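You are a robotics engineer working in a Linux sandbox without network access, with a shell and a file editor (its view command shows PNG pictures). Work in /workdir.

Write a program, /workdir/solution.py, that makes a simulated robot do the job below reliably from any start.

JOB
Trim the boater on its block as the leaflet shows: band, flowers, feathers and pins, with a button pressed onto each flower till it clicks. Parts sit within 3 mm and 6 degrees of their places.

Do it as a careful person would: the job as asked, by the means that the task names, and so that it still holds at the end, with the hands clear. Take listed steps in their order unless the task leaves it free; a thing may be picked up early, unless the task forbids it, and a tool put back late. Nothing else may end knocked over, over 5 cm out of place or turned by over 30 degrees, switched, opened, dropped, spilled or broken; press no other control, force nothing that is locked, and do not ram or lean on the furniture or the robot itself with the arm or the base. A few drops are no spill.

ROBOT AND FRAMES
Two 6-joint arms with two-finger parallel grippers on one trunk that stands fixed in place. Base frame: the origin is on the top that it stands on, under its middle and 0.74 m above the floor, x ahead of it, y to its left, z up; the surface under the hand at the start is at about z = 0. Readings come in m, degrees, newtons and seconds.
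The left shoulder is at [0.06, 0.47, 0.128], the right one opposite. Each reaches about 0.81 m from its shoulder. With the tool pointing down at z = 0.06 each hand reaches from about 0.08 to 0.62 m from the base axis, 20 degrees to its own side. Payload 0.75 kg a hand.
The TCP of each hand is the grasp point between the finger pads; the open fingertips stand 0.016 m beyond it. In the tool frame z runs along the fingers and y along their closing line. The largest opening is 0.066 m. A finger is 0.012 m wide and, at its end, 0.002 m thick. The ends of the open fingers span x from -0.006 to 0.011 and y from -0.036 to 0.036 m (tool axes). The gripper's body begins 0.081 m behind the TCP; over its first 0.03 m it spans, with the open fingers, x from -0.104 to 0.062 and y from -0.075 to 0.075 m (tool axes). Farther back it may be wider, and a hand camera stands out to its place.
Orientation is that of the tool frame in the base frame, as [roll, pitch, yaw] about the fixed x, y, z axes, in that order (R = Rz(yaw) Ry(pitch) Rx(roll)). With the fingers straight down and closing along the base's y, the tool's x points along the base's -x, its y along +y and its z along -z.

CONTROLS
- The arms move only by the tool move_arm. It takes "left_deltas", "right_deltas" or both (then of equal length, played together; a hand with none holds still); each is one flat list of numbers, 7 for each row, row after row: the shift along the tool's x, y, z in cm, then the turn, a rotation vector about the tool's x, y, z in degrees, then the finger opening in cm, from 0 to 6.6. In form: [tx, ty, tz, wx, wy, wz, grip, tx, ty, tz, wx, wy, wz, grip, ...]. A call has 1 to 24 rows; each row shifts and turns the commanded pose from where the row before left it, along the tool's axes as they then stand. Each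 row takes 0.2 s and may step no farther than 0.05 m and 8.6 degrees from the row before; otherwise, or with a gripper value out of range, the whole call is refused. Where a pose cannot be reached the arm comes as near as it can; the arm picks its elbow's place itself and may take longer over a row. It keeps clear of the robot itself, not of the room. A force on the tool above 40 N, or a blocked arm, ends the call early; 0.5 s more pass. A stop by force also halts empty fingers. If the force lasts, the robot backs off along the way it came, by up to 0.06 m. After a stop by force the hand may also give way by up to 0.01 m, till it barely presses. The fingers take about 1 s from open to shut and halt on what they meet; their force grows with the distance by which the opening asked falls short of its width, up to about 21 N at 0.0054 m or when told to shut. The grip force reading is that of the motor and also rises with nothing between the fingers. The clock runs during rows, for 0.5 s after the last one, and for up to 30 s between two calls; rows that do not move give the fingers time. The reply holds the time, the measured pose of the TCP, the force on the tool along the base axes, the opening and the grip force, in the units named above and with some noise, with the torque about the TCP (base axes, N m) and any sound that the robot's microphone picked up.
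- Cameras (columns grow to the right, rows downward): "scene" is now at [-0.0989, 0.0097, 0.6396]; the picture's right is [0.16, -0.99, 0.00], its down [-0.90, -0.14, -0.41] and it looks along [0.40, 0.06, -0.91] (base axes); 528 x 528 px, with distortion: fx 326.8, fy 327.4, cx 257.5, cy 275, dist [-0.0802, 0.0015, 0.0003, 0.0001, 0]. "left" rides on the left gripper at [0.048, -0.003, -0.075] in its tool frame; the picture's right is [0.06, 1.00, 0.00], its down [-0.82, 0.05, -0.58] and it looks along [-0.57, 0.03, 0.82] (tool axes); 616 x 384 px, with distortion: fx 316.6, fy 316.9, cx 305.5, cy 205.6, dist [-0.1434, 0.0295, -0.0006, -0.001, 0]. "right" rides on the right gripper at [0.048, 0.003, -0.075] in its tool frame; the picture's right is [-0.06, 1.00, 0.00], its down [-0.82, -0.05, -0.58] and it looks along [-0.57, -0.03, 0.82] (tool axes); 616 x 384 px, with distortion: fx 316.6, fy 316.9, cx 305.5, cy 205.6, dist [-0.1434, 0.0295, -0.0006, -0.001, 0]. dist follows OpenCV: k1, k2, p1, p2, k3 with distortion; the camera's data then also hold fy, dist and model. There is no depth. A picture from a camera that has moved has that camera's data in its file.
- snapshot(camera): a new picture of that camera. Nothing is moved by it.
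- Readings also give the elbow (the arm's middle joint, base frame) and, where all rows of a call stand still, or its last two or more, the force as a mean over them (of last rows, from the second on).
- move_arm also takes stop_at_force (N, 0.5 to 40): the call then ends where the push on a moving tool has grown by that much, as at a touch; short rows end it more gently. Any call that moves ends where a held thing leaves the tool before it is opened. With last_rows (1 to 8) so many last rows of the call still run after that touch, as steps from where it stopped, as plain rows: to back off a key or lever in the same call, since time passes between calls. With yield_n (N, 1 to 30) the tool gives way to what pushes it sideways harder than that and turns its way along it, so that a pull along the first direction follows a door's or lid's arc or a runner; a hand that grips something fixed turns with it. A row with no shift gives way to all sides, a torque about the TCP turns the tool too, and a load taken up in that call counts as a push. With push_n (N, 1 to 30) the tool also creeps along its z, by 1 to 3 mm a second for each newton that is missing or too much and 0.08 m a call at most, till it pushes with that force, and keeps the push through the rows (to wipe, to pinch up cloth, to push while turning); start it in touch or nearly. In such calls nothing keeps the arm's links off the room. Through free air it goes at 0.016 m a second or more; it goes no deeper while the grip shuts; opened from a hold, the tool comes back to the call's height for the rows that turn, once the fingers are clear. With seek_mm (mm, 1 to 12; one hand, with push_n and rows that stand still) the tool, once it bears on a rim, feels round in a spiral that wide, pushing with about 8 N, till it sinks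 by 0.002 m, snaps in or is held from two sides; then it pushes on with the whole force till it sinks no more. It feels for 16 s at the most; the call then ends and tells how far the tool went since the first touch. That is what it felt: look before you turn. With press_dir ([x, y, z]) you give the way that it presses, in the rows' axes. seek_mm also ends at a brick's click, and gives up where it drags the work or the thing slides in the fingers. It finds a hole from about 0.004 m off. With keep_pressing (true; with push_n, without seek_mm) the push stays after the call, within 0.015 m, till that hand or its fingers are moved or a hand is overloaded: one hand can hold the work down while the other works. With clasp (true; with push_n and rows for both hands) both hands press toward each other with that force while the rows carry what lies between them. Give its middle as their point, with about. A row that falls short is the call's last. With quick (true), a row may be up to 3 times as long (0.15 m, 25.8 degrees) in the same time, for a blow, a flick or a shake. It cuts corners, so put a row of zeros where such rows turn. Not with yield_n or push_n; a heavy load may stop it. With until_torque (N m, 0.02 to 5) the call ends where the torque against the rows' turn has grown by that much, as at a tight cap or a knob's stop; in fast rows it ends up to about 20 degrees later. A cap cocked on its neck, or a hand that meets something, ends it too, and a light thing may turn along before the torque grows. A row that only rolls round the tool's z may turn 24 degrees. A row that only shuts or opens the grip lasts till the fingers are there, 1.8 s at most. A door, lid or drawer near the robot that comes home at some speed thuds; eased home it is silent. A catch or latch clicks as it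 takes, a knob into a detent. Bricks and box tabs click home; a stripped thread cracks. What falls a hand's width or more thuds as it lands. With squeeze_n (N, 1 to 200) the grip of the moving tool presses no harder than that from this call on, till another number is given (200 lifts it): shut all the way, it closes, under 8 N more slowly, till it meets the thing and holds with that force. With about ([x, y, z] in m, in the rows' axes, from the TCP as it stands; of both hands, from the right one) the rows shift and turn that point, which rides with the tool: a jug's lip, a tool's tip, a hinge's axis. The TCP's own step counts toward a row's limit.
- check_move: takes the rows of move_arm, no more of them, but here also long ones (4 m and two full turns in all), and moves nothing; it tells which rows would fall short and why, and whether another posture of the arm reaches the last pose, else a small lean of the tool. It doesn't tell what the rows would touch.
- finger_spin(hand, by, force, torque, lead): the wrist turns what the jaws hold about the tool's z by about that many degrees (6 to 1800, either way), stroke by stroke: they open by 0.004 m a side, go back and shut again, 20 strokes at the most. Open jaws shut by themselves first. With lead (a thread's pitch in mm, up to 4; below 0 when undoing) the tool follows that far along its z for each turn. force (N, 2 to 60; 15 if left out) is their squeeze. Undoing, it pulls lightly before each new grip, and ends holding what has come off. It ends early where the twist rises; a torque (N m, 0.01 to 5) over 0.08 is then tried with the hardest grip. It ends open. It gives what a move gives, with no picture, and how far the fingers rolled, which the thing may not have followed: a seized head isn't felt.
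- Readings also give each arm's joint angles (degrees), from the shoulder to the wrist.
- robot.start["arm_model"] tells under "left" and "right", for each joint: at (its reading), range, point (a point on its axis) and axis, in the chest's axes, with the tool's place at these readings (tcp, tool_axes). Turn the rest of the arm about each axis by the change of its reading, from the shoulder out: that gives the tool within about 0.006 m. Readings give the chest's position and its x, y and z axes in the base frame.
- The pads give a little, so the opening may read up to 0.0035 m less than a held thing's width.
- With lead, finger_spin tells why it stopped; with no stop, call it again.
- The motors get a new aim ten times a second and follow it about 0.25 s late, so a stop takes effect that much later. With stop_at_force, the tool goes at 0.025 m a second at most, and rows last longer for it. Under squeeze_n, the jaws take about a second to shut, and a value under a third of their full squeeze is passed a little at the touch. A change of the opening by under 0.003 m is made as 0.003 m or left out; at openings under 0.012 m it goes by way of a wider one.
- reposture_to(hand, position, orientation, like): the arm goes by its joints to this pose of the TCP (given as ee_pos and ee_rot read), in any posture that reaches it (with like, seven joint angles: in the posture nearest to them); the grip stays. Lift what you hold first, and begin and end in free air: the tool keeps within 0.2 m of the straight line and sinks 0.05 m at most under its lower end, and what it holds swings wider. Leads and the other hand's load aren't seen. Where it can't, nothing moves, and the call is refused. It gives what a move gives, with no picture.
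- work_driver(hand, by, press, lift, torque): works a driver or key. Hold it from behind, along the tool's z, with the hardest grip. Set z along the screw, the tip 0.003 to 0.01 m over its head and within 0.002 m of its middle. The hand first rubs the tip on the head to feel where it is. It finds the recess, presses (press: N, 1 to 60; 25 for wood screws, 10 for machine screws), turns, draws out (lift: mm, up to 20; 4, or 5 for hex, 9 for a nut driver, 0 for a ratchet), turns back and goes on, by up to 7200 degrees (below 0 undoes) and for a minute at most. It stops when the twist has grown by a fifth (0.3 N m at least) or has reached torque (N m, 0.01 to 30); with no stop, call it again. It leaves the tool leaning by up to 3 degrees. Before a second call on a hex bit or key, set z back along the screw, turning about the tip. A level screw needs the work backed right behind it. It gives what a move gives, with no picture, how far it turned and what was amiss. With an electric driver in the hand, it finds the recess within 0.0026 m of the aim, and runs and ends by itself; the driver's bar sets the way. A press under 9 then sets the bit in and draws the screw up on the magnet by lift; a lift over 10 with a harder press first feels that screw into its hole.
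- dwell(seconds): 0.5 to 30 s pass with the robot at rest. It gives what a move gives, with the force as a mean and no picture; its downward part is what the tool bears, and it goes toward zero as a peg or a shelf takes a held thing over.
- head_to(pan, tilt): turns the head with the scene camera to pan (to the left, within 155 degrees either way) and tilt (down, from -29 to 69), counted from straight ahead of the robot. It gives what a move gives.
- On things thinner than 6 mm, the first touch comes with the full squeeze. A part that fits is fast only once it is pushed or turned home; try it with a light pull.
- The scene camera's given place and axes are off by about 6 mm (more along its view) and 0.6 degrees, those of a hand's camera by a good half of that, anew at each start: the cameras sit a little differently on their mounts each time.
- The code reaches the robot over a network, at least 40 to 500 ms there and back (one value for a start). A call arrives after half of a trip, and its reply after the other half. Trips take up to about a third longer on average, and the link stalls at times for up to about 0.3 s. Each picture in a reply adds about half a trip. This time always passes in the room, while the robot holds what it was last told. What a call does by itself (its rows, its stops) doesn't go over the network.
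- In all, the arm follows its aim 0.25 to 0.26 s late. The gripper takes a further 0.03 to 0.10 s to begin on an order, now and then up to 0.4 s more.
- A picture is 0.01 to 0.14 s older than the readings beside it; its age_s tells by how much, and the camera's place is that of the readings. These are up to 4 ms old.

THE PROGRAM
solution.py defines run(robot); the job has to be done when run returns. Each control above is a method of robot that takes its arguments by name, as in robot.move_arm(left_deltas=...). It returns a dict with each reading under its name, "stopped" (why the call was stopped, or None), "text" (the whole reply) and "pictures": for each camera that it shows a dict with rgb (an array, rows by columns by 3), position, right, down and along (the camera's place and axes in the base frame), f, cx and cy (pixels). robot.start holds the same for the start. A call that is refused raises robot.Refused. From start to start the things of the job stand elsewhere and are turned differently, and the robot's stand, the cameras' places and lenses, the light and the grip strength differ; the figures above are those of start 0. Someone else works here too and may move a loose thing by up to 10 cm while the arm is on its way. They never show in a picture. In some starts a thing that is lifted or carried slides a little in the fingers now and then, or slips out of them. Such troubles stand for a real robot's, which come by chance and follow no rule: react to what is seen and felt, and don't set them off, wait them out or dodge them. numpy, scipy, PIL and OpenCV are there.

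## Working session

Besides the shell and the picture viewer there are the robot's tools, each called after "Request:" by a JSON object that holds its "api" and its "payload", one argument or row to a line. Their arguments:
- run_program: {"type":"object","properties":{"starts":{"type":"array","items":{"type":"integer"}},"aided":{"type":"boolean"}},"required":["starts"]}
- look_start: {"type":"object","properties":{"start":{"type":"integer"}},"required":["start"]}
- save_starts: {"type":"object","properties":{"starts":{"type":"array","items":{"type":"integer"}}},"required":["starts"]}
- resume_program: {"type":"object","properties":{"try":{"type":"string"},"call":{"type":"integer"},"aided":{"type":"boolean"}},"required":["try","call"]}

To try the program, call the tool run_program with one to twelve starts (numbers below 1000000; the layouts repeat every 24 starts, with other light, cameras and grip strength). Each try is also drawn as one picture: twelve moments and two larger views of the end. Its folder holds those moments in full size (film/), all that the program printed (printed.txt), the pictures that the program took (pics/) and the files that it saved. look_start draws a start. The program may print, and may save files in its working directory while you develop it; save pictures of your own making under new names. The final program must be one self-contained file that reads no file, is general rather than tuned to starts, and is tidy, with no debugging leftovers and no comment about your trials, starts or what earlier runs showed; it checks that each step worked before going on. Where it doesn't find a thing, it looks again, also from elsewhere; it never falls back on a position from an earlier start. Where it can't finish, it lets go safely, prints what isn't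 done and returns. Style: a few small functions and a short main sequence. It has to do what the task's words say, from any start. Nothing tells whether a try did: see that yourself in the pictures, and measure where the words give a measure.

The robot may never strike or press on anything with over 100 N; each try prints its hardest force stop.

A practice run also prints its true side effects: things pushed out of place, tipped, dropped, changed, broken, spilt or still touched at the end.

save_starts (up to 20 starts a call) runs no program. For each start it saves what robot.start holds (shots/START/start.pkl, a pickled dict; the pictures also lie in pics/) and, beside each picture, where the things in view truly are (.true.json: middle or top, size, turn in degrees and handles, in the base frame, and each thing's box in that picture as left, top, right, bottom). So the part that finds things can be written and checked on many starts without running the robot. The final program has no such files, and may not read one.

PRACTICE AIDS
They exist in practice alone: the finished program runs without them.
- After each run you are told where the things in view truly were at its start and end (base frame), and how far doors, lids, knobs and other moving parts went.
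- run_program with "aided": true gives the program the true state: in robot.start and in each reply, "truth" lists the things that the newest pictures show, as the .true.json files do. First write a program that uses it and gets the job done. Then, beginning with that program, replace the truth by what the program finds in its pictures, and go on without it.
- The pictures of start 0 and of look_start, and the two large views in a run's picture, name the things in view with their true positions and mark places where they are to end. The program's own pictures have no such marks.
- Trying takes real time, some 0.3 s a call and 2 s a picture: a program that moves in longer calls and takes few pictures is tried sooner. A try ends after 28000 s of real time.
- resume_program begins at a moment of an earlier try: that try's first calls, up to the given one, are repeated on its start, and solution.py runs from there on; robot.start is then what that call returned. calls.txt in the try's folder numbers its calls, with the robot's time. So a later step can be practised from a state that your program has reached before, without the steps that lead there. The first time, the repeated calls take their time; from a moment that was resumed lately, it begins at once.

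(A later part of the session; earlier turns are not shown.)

View /workdir/pics/a.png

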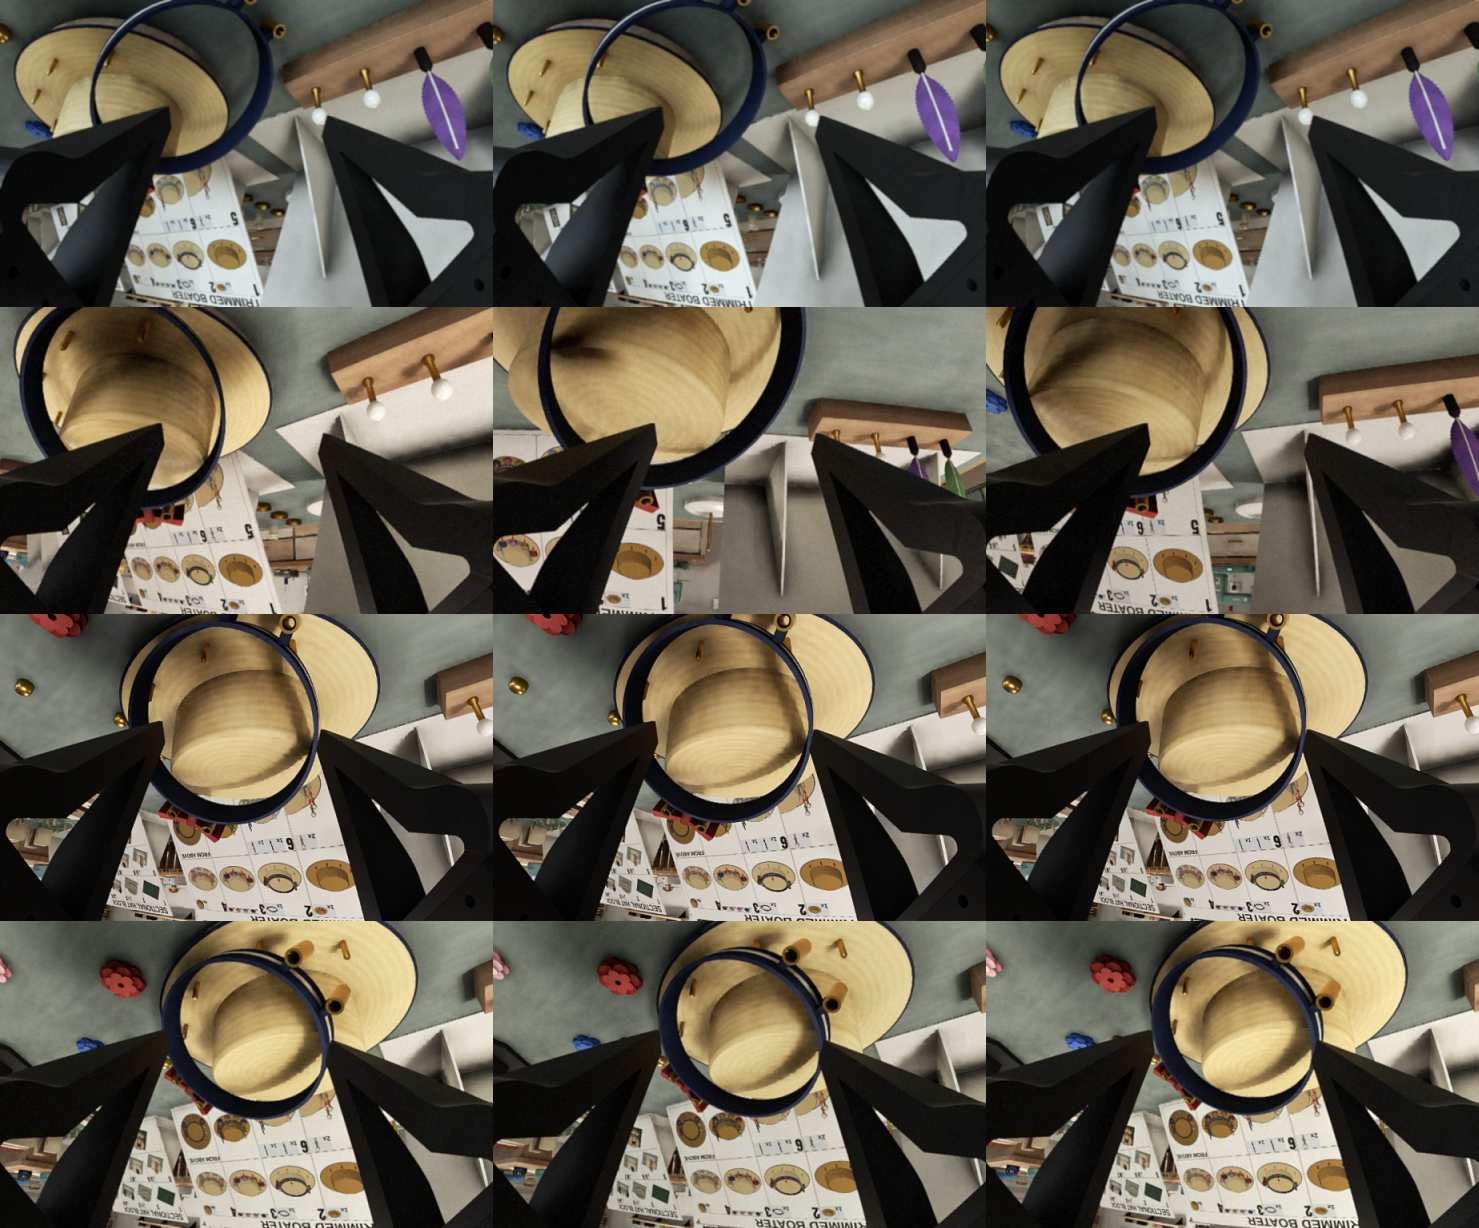

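```bash
cd /workdir && wc -l src/*.py && cat dev/mk.sh && cat src/a_geom.py src/b_vision.py src/c_shapes.py
```

```text
  106 src/a_geom.py
  219 src/b_vision.py
  147 src/c_shapes.py
  329 src/d_arm.py
  183 src/e_survey.py
  150 src/f_parts.py
   66 src/f_strays.py
  139 src/g_plan.py
  491 src/h_work.py
 1830 total
#!/bin/bash
# development build; "final" leaves the hooks out
cd /workdir
python3 - "$@" <<'P'
import glob,sys
text='\n\n\n'.join(open(f).read().strip('\n') for f in sorted(glob.glob('src/[a-z]_*.py')))+'\n'
for extra in sys.argv[1:]:
    if extra!='final': text+='\n'+open(extra).read()
if 'final' not in sys.argv: text+=open('dev/hook.py').read()
open('solution.py','w').write(text)
P
"""Trim a boater as its leaflet shows: band, flowers, press buttons, pins, feathers.

Lengths are in millimetres, angles in degrees, poses are 4 x 4 matrices. The arms' readings
are some degrees off, so every picture is used to refine one joint estimate of the arms' errors
and of the parts' poses, by laying the parts' known outlines on the edges in the picture.
"""
from collections import namedtuple
from contextlib import suppress

import cv2
import numpy as np
from scipy.spatial import ConvexHull
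from scipy.spatial.transform import Rotation

norm = np.linalg.norm
inv = np.linalg.inv


# ---------------------------------------------------------------- geometry

def shift(x=0.0, y=0.0, z=0.0):
    T = np.eye(4)
    T[:3, 3] = x, y, z
    return T


def turn(axis, degrees):
    """Rotation about 'x', 'y' or 'z'; an array of angles gives a stack of poses."""
    i, j = {'x': (1, 2), 'y': (2, 0), 'z': (0, 1)}[axis]
    a = np.radians(degrees)
    T = np.tile(np.eye(4), np.shape(a) + (1, 1))
    T[..., i, i] = T[..., j, j] = np.cos(a)
    T[..., j, i], T[..., i, j] = np.sin(a), -np.sin(a)
    return T


def from_step(step):
    """Pose from a shift and a rotation vector."""
    T = shift(*step[:3])
    T[:3, :3] = cv2.Rodrigues(np.radians(step[3:]).astype(float))[0]
    return T


def to_step(T):
    return np.r_[T[:3, 3], Rotation.from_matrix(T[:3, :3]).as_rotvec(degrees=True)]


def apply(T, points):
    return np.asarray(points) @ np.swapaxes(T[..., :3, :3], -1, -2) + T[..., None, :3, 3]


def place(T):
    return T[..., :3, 3]


def heading(T):
    return np.degrees(np.arctan2(T[1, 0], T[0, 0]))


def wrap(angle, period=360):
    return (angle + period / 2) % period - period / 2


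def hand_pose(point, yaw, tilt=0.0, roll=0.0):
    """Fingers down, then swung by tilt toward yaw; at roll 0 the camera trails behind them."""
    return shift(*point) @ turn('z', yaw) @ turn('y', 180 - tilt) @ turn('z', roll)


# ---------------------------------------------------------------- kinematics

SIDE = {'left': 1, 'right': -1}
JOINT_RANGE = np.array([[-170, 170], [-100, 66], [18, 172], [-170, 170], [12, 122], [-170, 170]])
UPPER_ARM, FOREARM, HAND = np.hypot(59.5, 300), 300.0, 200.0


def shoulder(side):
    return shift(60, 470 * SIDE[side], 128)


def links(side, q):
    """Poses of elbow and tool for one set of joint angles or a stack of them."""
    q = np.asarray(q).T
    elbow = (shoulder(side) @ turn('z', q[0]) @ turn('y', q[1]) @ shift(59.5, 0, 300)
             @ turn('y', q[2] - 90))
    wrist = elbow @ shift(FOREARM) @ turn('x', q[3]) @ turn('y', q[4]) @ turn('x', q[5])
    return elbow, wrist @ shift(HAND) @ turn('y', 90)


def joints(side, T):
    """Joint angles for one tool pose or a stack; out of reach they are those of the stretched arm."""
    w = place(T) - HAND * T[..., :3, 2] - place(shoulder(side))
    d, a, b = norm(w, axis=-1), UPPER_ARM, FOREARM
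    at_shoulder, at_elbow = np.degrees(np.arccos(np.clip(
        [(a * a + d * d - b * b) / (2 * a * d), (a * a + b * b - d * d) / (2 * a * b)], -1, 1)))
    waist = np.degrees(np.arctan2(w[..., 1], w[..., 0]))
    lift = 78.78 - np.degrees(np.arcsin(w[..., 2] / d)) - at_shoulder
    bend = 191.22 - at_elbow
    M = np.moveaxis(turn('y', 90 - lift - bend) @ turn('z', -waist) @ T @ turn('y', -90), (-2, -1), (0, 1))
    wrist = np.arctan2([M[1, 0], np.hypot(M[1, 0], M[2, 0]), M[0, 1]], [-M[2, 0], M[0, 0], M[0, 2]])
    return np.stack([waist, lift, bend, *np.degrees(wrist)], -1)


def joint_margin(q):
    return np.minimum(q - JOINT_RANGE[:, 0], JOINT_RANGE[:, 1] - q).min(-1)


# ---------------------------------------------------------------- estimation

class Belief:
    """A joint Gaussian over named blocks of small corrections."""

    def __init__(self):
        self.mean, self.cov, self.slots = np.zeros(0), np.zeros((0, 0)), {}

    def __getitem__(self, name):
        return self.mean[self.slots[name]]

    def fade(self, name, sigma, keep=0.0):
        """Add a block, or let it drift: it keeps that share and tends to a spread of sigma."""
        if name not in self.slots:
            self.slots[name] = np.arange(len(sigma)) + len(self.mean)
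            self.mean, self.cov = np.pad(self.mean, (0, len(sigma))), np.pad(self.cov, (0, len(sigma)))
        k = self.slots[name]
        self.mean[k] *= keep
        self.cov[k] *= keep
        self.cov[:, k] *= keep
        self.cov[k, k] += np.square(sigma) * (1 - keep * keep)

    def loosen(self, name, sigma):
        k = self.slots[name]
        self.cov[k, k] += np.square(sigma)

    def slope(self, pose):
        """pose() and its derivative by every correction, as steps in its own frame."""
        T, J = pose(), np.zeros((6, len(self.mean)))
        back = inv(T)
        for k in range(len(self.mean)):
            self.mean[k] += 1e-3
            D = back @ pose()
            self.mean[k] -= 1e-3
            J[:, k] = np.r_[place(D), np.degrees([D[2, 1], D[0, 2], D[1, 0]])] / 1e-3
        return T, J


class View:
    """A picture, with a function that gives its camera's believed pose."""

    def __init__(self, camera, picture, pose, covers=()):
        self.camera = camera
        self.rgb, self.pose, self.covers = picture['rgb'].astype(np.float32), pose, covers
        self.focus = np.array([picture['f'], picture.get('fy', picture['f'])])
        self.middle = np.array([picture['cx'], picture['cy']])
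        self.dist = np.array(picture.get('dist', np.zeros(5)), float)
        self.size = np.array(self.rgb.shape[1::-1])

    def pixels(self, points):
        """Pixels of points that are given in the camera's frame."""
        xy = np.clip(points[..., :2] / np.maximum(points[..., 2:], 1), -1.6, 1.6)
        k1, k2, p1, p2 = self.dist[:4]
        r2 = (xy * xy).sum(-1, keepdims=True)
        xy = xy * (1 + k1 * r2 + k2 * r2 * r2 + 2 * (xy @ [p2, p1])[..., None]) + r2 * [p2, p1]
        return xy * self.focus + self.middle

    def project(self, points):
        return self.pixels(apply(inv(self.pose()), points))

    def on_plane(self, pixels, height):
        """The points at that height which show at these pixels."""
        xy = (np.reshape(pixels, (-1, 1, 2)) - self.middle) / self.focus
        xy = cv2.undistortPoints(xy, np.eye(3), self.dist)[:, 0]
        T = self.pose()
        rays = np.c_[xy, np.ones(len(xy))] @ T[:3, :3].T
        return place(T) + rays * (height - T[2, 3]) / np.minimum(rays[:, 2:], -1e-3)

    def colours(self, pixels):
        p = pixels.astype(np.float32)
        return cv2.remap(self.rgb, p[..., 0], p[..., 1], cv2.INTER_LINEAR, borderMode=cv2.BORDER_REPLICATE)


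# A shape is a list of layers, the foremost first. A layer is the union of convex pieces (point
# clouds) or, if it is a hole, what they have in common. tint is a colour direction, or either of
# two, in which its inside outshines its outside; or ANY; or HIDES, if it only covers those behind.
# A layer that is nearly round is not trusted to tell the yaw.
Layer = namedtuple('Layer', 'tint pieces hole round', defaults=[False, False])
Outline = namedtuple('Outline', 'points normals tints layers')
ANY, HIDES = (0, 0, 0), None


def silhouette(piece):
    """Corners of a convex piece's silhouette (camera frame) and its sides' outward normals."""
    piece = piece[piece[:, 2] > 10]
    xy = (piece[:, :2] / piece[:, 2:]).astype(np.float32)
    order = cv2.convexHull(xy, returnPoints=False)[:, 0] if len(xy) > 2 else []
    if len(order) < 3:
        return None
    corners = piece[np.r_[order, order[0]]]
    flat = corners[:, :2] / corners[:, 2:]
    sides = np.diff(flat, axis=0)
    lengths = norm(sides, axis=1) + 1e-12
    return corners, flat, sides[:, ::-1] * [1, -1] / lengths[:, None], lengths


def outside(hull, points):
    """How far points lie outside a silhouette, in focal lengths."""
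    _, flat, normals, _ = hull
    return (points[:, :2] / points[:, 2:] @ normals.T - (flat[:-1] * normals).sum(1)).max(1)


def outline(view, shape, T):
    """Points along the edges of a shape that has the pose T in the camera's frame, as far as
    neither the shape itself nor the view's covers hide them."""
    pixel = 1 / view.focus[0]
    front, found = [h for h in map(silhouette, view.covers) if h], []
    for number, layer in enumerate(shape):
        hulls = [h for h in (silhouette(apply(T, p)) for p in layer.pieces) if h]
        for hull in hulls if layer.tint is not HIDES else ():
            corners, _, normals, lengths = hull
            arc = np.r_[0, np.cumsum(lengths)]
            count = int(np.clip(arc[-1] / (4 * pixel), 10, 3000))
            along = np.interp((np.arange(count) + 0.5) / count * arc[-1], arc, np.arange(len(arc)))
            k = along.astype(int)
            points = corners[k] + (along - k)[:, None] * (corners[k + 1] - corners[k])
            shown = np.flatnonzero((abs(view.pixels(points) - view.size / 2) < view.size / 2 - 4).all(1))
            shown = shown[::1 + len(shown) // 150]
            points, k, seen = points[shown], k[shown], np.full(len(shown), True)
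            for other in front:
                seen &= outside(other, points) > 2.5 * pixel
            for other in hulls:
                if other is not hull:
                    seen &= outside(other, points) * (-1 if layer.hole else 1) > 0.5 * pixel
            found.append((points[seen], normals[k][seen], np.broadcast_to(layer.tint, (seen.sum(), 2, 3)),
                          np.full(seen.sum(), number)))
        front += [] if layer.hole else hulls
    return Outline(*map(np.concatenate, zip(*found))) if found else Outline([], [], [], [])


def contrast(inside, beyond, tints):
    """Strength of the edges between these colours, relative to their brightness."""
    step = inside - beyond
    signed = (step[..., None, :] * tints).sum(-1).max(-1)
    strength = np.where(tints.any((-2, -1)), signed, norm(step, axis=-1) / np.sqrt(3))
    return strength / (20 + (inside + beyond).mean(-1) / 2)


def edge_offsets(view, edges, reach):
    """Distance along each normal to the best edge within reach pixels, and its strength."""
    steps = np.arange(-reach - 1.5, reach + 1.6, 0.5)
    across = view.pixels(edges.points)[:, None] + steps[:, None] * edges.normals[:, None]
    sideways = edges.normals[:, None, ::-1] * [1, -1]
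    profile = sum(view.colours(across + k * sideways) for k in (-1, 0, 1)) / 3
    mean = profile.mean(1, keepdims=True)
    half = (profile[:, :-4] - profile[:, 4:]) / 2
    strength, steps = contrast(mean + half, mean - half, edges.tints[:, None]), steps[2:-2]
    before, here, after = strength[:, :-2], strength[:, 1:-1], strength[:, 2:]
    peaks = np.where((here >= before) & (here > after), here, 0)
    best = np.arange(len(peaks)), np.argmax(peaks * np.exp(-(steps[1:-1] / reach) ** 2), 1)
    curve = np.minimum(before - 2 * here + after, -1e-9)[best]
    return steps[1:-1][best[1]] + np.clip(0.25 * (before - after)[best] / curve, -0.5, 0.5), peaks[best]


def edge_scores(view, at, out, tints):
    """How much, up to 1, these pixels look like edges that run square to `out`."""
    along = out[:, ::-1] * [1, -1]
    score = contrast(view.colours(at - out), view.colours(at + out), tints)
    score -= contrast(view.colours(at - along), view.colours(at + along), np.array([ANY]))
    return np.clip(score / 0.25, -0.2, 1)


def best_shift(view, edges, spread):
    """The shift in the picture, of that covariance, that puts an outline on the most edges; and its score."""
    reach = np.clip(3 * np.sqrt(np.diag(spread)), 2, 60)
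    grid = np.stack(np.meshgrid(*(np.arange(-r, r + 1, 1.5) for r in reach)), -1).reshape(-1, 2)
    points, normals, tints, _ = (field[::1 + len(field) // 90] for field in edges)
    score = edge_scores(view, view.pixels(points) + grid[:, None], 1.5 * normals, tints).mean(1)
    score -= 0.006 * (grid @ inv(spread + np.eye(2)) * grid).sum(1)
    return grid[score.argmax()], score.max()


def pixel_slopes(view, points, T):
    """Derivatives of the points' pixels by a step of the pose T that carries them."""
    steps = [T @ from_step(1e-2 * unit) @ inv(T) for unit in np.eye(6)]
    return np.stack([view.pixels(apply(S, points)) - view.pixels(points) for S in steps], -1) / 1e-2


def fit(belief, view, shape, pose, least=0.5, hidden=None):
    """Lay a shape, believed at pose(), on the picture and return the share of its outline that
    was found. The belief is updated only if that share is at least `least`."""
    def relative():
        return inv(view.pose()) @ pose()

    prior, share = belief.mean.copy(), 0.0
    for stage, reach in enumerate((None, 10, 10, 7, 5, 3.5, 2.5, 2)):
        T, J = belief.slope(relative) if stage in (0, 3) else (relative(), J)
        edges = outline(view, shape, T)
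        if hidden and len(edges.points):
            seen = ~hidden(apply(view.pose(), edges.points), place(view.pose()))
            edges = Outline(*(field[seen] for field in edges))
        if len(edges.points) < 8:
            share = 0.0
            break
        slopes, spread = pixel_slopes(view, edges.points, T), J @ belief.cov @ J.T
        slopes[np.array([layer.round for layer in shape])[edges.layers], :, 5] = 0
        if reach is None:
            A = slopes.mean(0)
            W, miss = np.eye(2), best_shift(view, edges, A @ spread @ A.T)[0]
        else:
            A = (edges.normals[:, :, None] * slopes).sum(1)
            reach = min(reach, 2 + 3 * np.sqrt((A @ spread * A).sum(1).max()))
            miss, strength = edge_offsets(view, edges, np.ceil(2 * reach) / 2)
            weight = np.clip(strength / 0.1 - 0.3, 0, 1) / (1 + (2 * miss / reach) ** 2) ** 2
            share = np.mean((strength > 0.05) & (abs(miss) < 1.2))
            W = np.diag(weight * min(1, 40 / len(miss)) / 0.4 ** 2)
            for number in set(edges.layers):    # blur makes a whole layer look a little fat or thin
                w = W @ (edges.layers == number)
                W = W - np.outer(w, w) / (w[edges.layers == number].sum() + 1 / 0.3 ** 2)
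        gain = belief.cov @ J.T @ inv(np.eye(6) + A.T @ W @ A @ spread) @ A.T @ W
        belief.mean = prior + gain @ (miss + A @ J @ (belief.mean - prior))
    if share < least or not share:
        belief.mean = prior
    else:
        cov = belief.cov - gain @ A @ J @ belief.cov
        belief.cov = (cov + cov.T) / 2
    return share


# ---------------------------------------------------------------- shapes

def oval(a, b, z, x=0.0, y=0.0):
    t = np.linspace(0, 2 * np.pi, int(10 * np.sqrt(max(a, b))) + 4, endpoint=False)
    return np.c_[x + a * np.cos(t), y + b * np.sin(t), np.full(len(t), z)]


def drum(a, b, bottom, top):
    return np.vstack([oval(a, b, bottom), oval(a, b, top)])


def lathe(*profile, x=0.0, y=0.0):
    """A round piece from pairs of radius and height."""
    return np.vstack([oval(r, r, z, x, y) for r, z in profile])


def block(x, y, z, pitch=1e3):
    """A grid of points that fills the box with these ranges."""
    axes = [np.linspace(a, b, int(abs(b - a) / pitch) + 2) for a, b in (x, y, z)]
    return np.unique(np.stack(np.meshgrid(*axes), -1).reshape(-1, 3), axis=0)


def petals(at, radius, turned, *heights):
    angles = np.radians(np.arange(0, 360, 60) + turned)
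    return [oval(0.85 * at, 0.85 * at, heights[0])] + [
        lathe(*((radius, z) for z in heights), x=at * np.cos(a), y=at * np.sin(a)) for a in angles]


def vane(*stations):
    """A stretch of a feather, from pairs of half width and height; it curves toward y."""
    return np.array([(x, 1.5 + (z - 25) / 47 + ((z - 25) / 42) ** 2 + y, z)
                     for w, z in stations for x in (w, -w) for y in (1.05, -1.05)])


def squashed(shape, direction, ratio):
    S = np.eye(3) + (ratio - 1) * np.outer(direction, direction)
    return [layer._replace(pieces=[piece @ S for piece in layer.pieces]) for layer in shape]


class Solid:
    """A convex obstacle, the hull of some points."""

    def __init__(self, points):
        faces = np.unique(ConvexHull(points).equations[:, :3].round(1), axis=0)
        normals = np.vstack([faces, np.delete(block((-1, 1), (-1, 1), (-1, 1), 2), 13, 0)])
        self.points, self.normals = points, normals / norm(normals, axis=1, keepdims=True)
        self.offsets = (points @ self.normals.T).max(0)
        self.middle = (points.min(0) + points.max(0)) / 2
        self.radius = norm(points - self.middle, axis=1).max()

    def distance(self, points):
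        return (points @ self.normals.T - self.offsets).max(-1)


def solids(*clouds):
    return [Solid(cloud) for cloud in clouds]


BRIGHT, DARK = (1 / 3,) * 3, (-1 / 3,) * 3
GILT, NAVY = ((0, 0, -1), (0.7, 0, -0.7)), np.array([DARK, (-0.3, -0.5, 0.8)])

# The hat's frame lies on the table, x away from the robot. Each flower's colour names its peg.
BRIM_TOP, PEG_TOP, CROWN_TOP = 25.0, 44.3, 88.0
PEGS = {'red': (-60.6, 88.3), 'yellow': (-95.7, 34.2), 'pink': (-95.7, -34.2), 'blue': (-60.6, -88.3)}
CROWN = np.vstack([oval(70, 80, BRIM_TOP), oval(68, 78, 82), oval(65, 75, CROWN_TOP)])
HAT_SOLIDS = solids(drum(127, 137, 21, BRIM_TOP - 1), drum(115, 125, 0, 21), CROWN,
                    *(lathe((3, BRIM_TOP), (3, PEG_TOP), x=x, y=y) for x, y in PEGS.values()))

# The band's x points at its bow. Pins and feathers have their origin where they rest on a rim.
BAND_TOP = 26.0
BOW_TUBES, PLAIN_TUBES = ([(x, y, BAND_TOP) for y in (19, -19)] for x in (94.5, -94.5))
BOW, LUGS = block((82, 108), (-33, 33), (0, BAND_TOP)), block((-101, -82), (-25, 25), (0, BAND_TOP))
BAND = [Layer(DARK, [oval(3.85, 3.85, z, x, y) for x, y, z in BOW_TUBES + PLAIN_TUBES]),
        Layer(ANY, [oval(5.6, 5.6, z, x, y) for x, y, z in BOW_TUBES + PLAIN_TUBES]),
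        Layer(ANY, [lathe((5.6, 0.2), (5.6, z - 1), x=x, y=y) for x, y, z in PLAIN_TUBES]),
        Layer(HIDES, [BOW]),
        Layer(-NAVY, [oval(81.5, 71.45, BAND_TOP + 0.1), oval(81.5, 71.45, 0.7)], hole=True, round=True),
        Layer(NAVY, [drum(84.45, 74.2, 0.7, BAND_TOP + 0.1)], round=True)]
FLOWER_TOP, BUTTON_TOP = 11.0, 14.0
FLOWER = [Layer(DARK, [oval(3.1, 3.1, FLOWER_TOP)]), Layer(ANY, petals(10.2, 5.6, 0, FLOWER_TOP)),
          Layer(ANY, petals(13.7, 8, 30, 8.1)), Layer(ANY, petals(14.8, 8.6, 0, 4, 0))]
FLOWER_BACK = [Layer(DARK, [oval(3.1, 3.1, 0)]), FLOWER[3], FLOWER[2]]
FLOWER_FACE = lathe((8, 11), (12, 11), (16, 8), (20, 4))
BUTTON = [Layer(GILT, [lathe((8.3, 0), (8.7, 4), (8.85, 8), (8, 11), (5, 13.4), (1, BUTTON_TOP))])]
BUTTON_BACK = [Layer(DARK, [oval(3.2, 3.2, 0)]), Layer(ANY, [oval(8.3, 8.3, 0)]), *BUTTON]
SHAFT_LENGTH = 21.0
SHAFT = lathe((1, -SHAFT_LENGTH), (2, -18), (2, 0))
PEARL = lathe(*((7.4 * np.cos(t), 33.2 + 8.4 * np.sin(t)) for t in np.linspace(-1.4, 1.4, 11)))
PIN = [Layer(ANY, [PEARL]), Layer(GILT, [lathe((2.9, 0), (2.9, 28)), lathe((4.9, 0), (4.9, 2.6))]),
       Layer(ANY, [SHAFT])]
FERRULE = lathe((5.1, 0), (5.1, 19.8), (2.5, 24.2))
VANE = [vane((0.4, 25), (4.7, 31), (8.2, 37), (11.5, 49), (12.3, 62)),
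        vane((12.3, 62), (10.4, 78), (5.8, 93), (1, 103))]
PLUMES = {colour: [Layer(DARK, [FERRULE]), Layer((tint, DARK), VANE), Layer(ANY, [SHAFT])]
          for colour, tint in (('green', (-0.5, 1, -0.5)), ('purple', (0.5, -1, 0.5)))}

# The holder's x points from its feathers to its pins.
HOLDER_TOP = 28.0
HOLES = {'green feather': -75, 'purple feather': -25, 'first pin': 25, 'second pin': 75}
HOLDER_BLOCK = block((-100, 100), (-25, 25), (0, HOLDER_TOP))
HOLDER = [Layer(((1.5, -1, -0.5), np.divide(BRIGHT, 2)), [HOLDER_BLOCK])]

# A leaflet stands on an easel, whose frame lies at the board's foot; the board leans toward x.
EASEL_WIDTH, EASEL_DEPTH = 420.0, 193.0
BOARD = apply(turn('y', 30), block((-2, 2), (-210, 210), (0, 306)))
FOOT = block((0, EASEL_DEPTH), (-210, 210), (0, 3))
RIBS = [np.array([[x, y + dy, z] for x, z in ((0, 0), (185, 0), (110, 190)) for dy in (-4, 4)]) for y in (-127, 127)]
EASEL = [Layer(ANY, [BOARD, FOOT])]
EASEL_SOLIDS = solids(np.vstack([BOARD, apply(turn('y', 30), block((24, 24), (-210, 210), (14, 250)))]), FOOT, *RIBS)


def hat_shape(bare_pegs):
    pegs = [lathe((2.4, BRIM_TOP), (2.4, PEG_TOP - 2.4), (1.7, PEG_TOP - 0.7), (0.3, PEG_TOP), x=x, y=y)
            for x, y in bare_pegs]
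    return [Layer(HIDES, [CROWN]), Layer(GILT, pegs), Layer((1, 0, 0), [oval(125.1, 135, BRIM_TOP)], round=True)]


# The gripper in the tool's frame. A finger's y counts outward from its pad.
PADS = shift(3, 0, 10)
FINGER_TIP = np.array([[13.9, 16.7, -16], [8.14, 0.13, 16.4], [-1.85, -0.12, 15.3], [-13.4, 3.1, -16]])
FINGER_ROOT = np.array([FINGER_TIP[0], FINGER_TIP[3], [14, 0, -16], [18, 24, -30], [18, 48, -30],
                        [25, 48, -60], [25, 0, -60], [-24, 3, -45], [-24, 48, -45]])
FINGER_SLICES = [block((np.interp(z, (-80, -16, 16), (-25, -13.5, -2.5)), np.interp(z, (-80, -16, 16), (25, 14, 8.5))),
                       (0, np.interp(z, (-80, -30, -16, 16), (26, 24, 17, 2))), (z, z), 14)
                 for z in (16, 8, 0, -8, -16, -28, -42, -58, -74)]
FINGER = np.vstack(FINGER_SLICES)
HOUSING = [block((-32, 32), (-75, 75), (-111, -81), 26), block((-104, -32), (-38, 38), (-140, -96), 26),
           block((35, 64), (-22, 22), (-110, -66), 23), block((-35, 35), (-35, 35), (-230, -140), 46)]
FINGER_SOLIDS, HAND_SOLIDS = solids(np.vstack(FINGER_SLICES[:5]), np.vstack(FINGER_SLICES[4:])), solids(*HOUSING)
FOREARM_SOLIDS = solids(block((-40, 340), (-40, 40), (-40, 40)))
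UPPER_ARM_SOLIDS = solids(block((-100, 0), (-40, 40), (-300, 40)))
STAND_SOLIDS = solids(drum(48, 48, 0, 30), block((-28, 28), (-28, 28), (0, 700)), block((-130, 0), (-30, 30), (500, 700)), *(
    piece + [60, y, 0] for y in (470, -470) for piece in (drum(103, 103, 0, 125), drum(55, 55, 0, 190))))


def finger_frames(width):
    return [np.diag([1.0, sign, 1, 1]) @ shift(0, width / 2) for sign in (1, -1)]


def both_fingers(points, width):
    return [apply(T, points) for T in finger_frames(width)]


def finger_shape(width):
    return [Layer(HIDES, both_fingers(FINGER_ROOT, width)), Layer(DARK, both_fingers(FINGER_TIP, width))]
```

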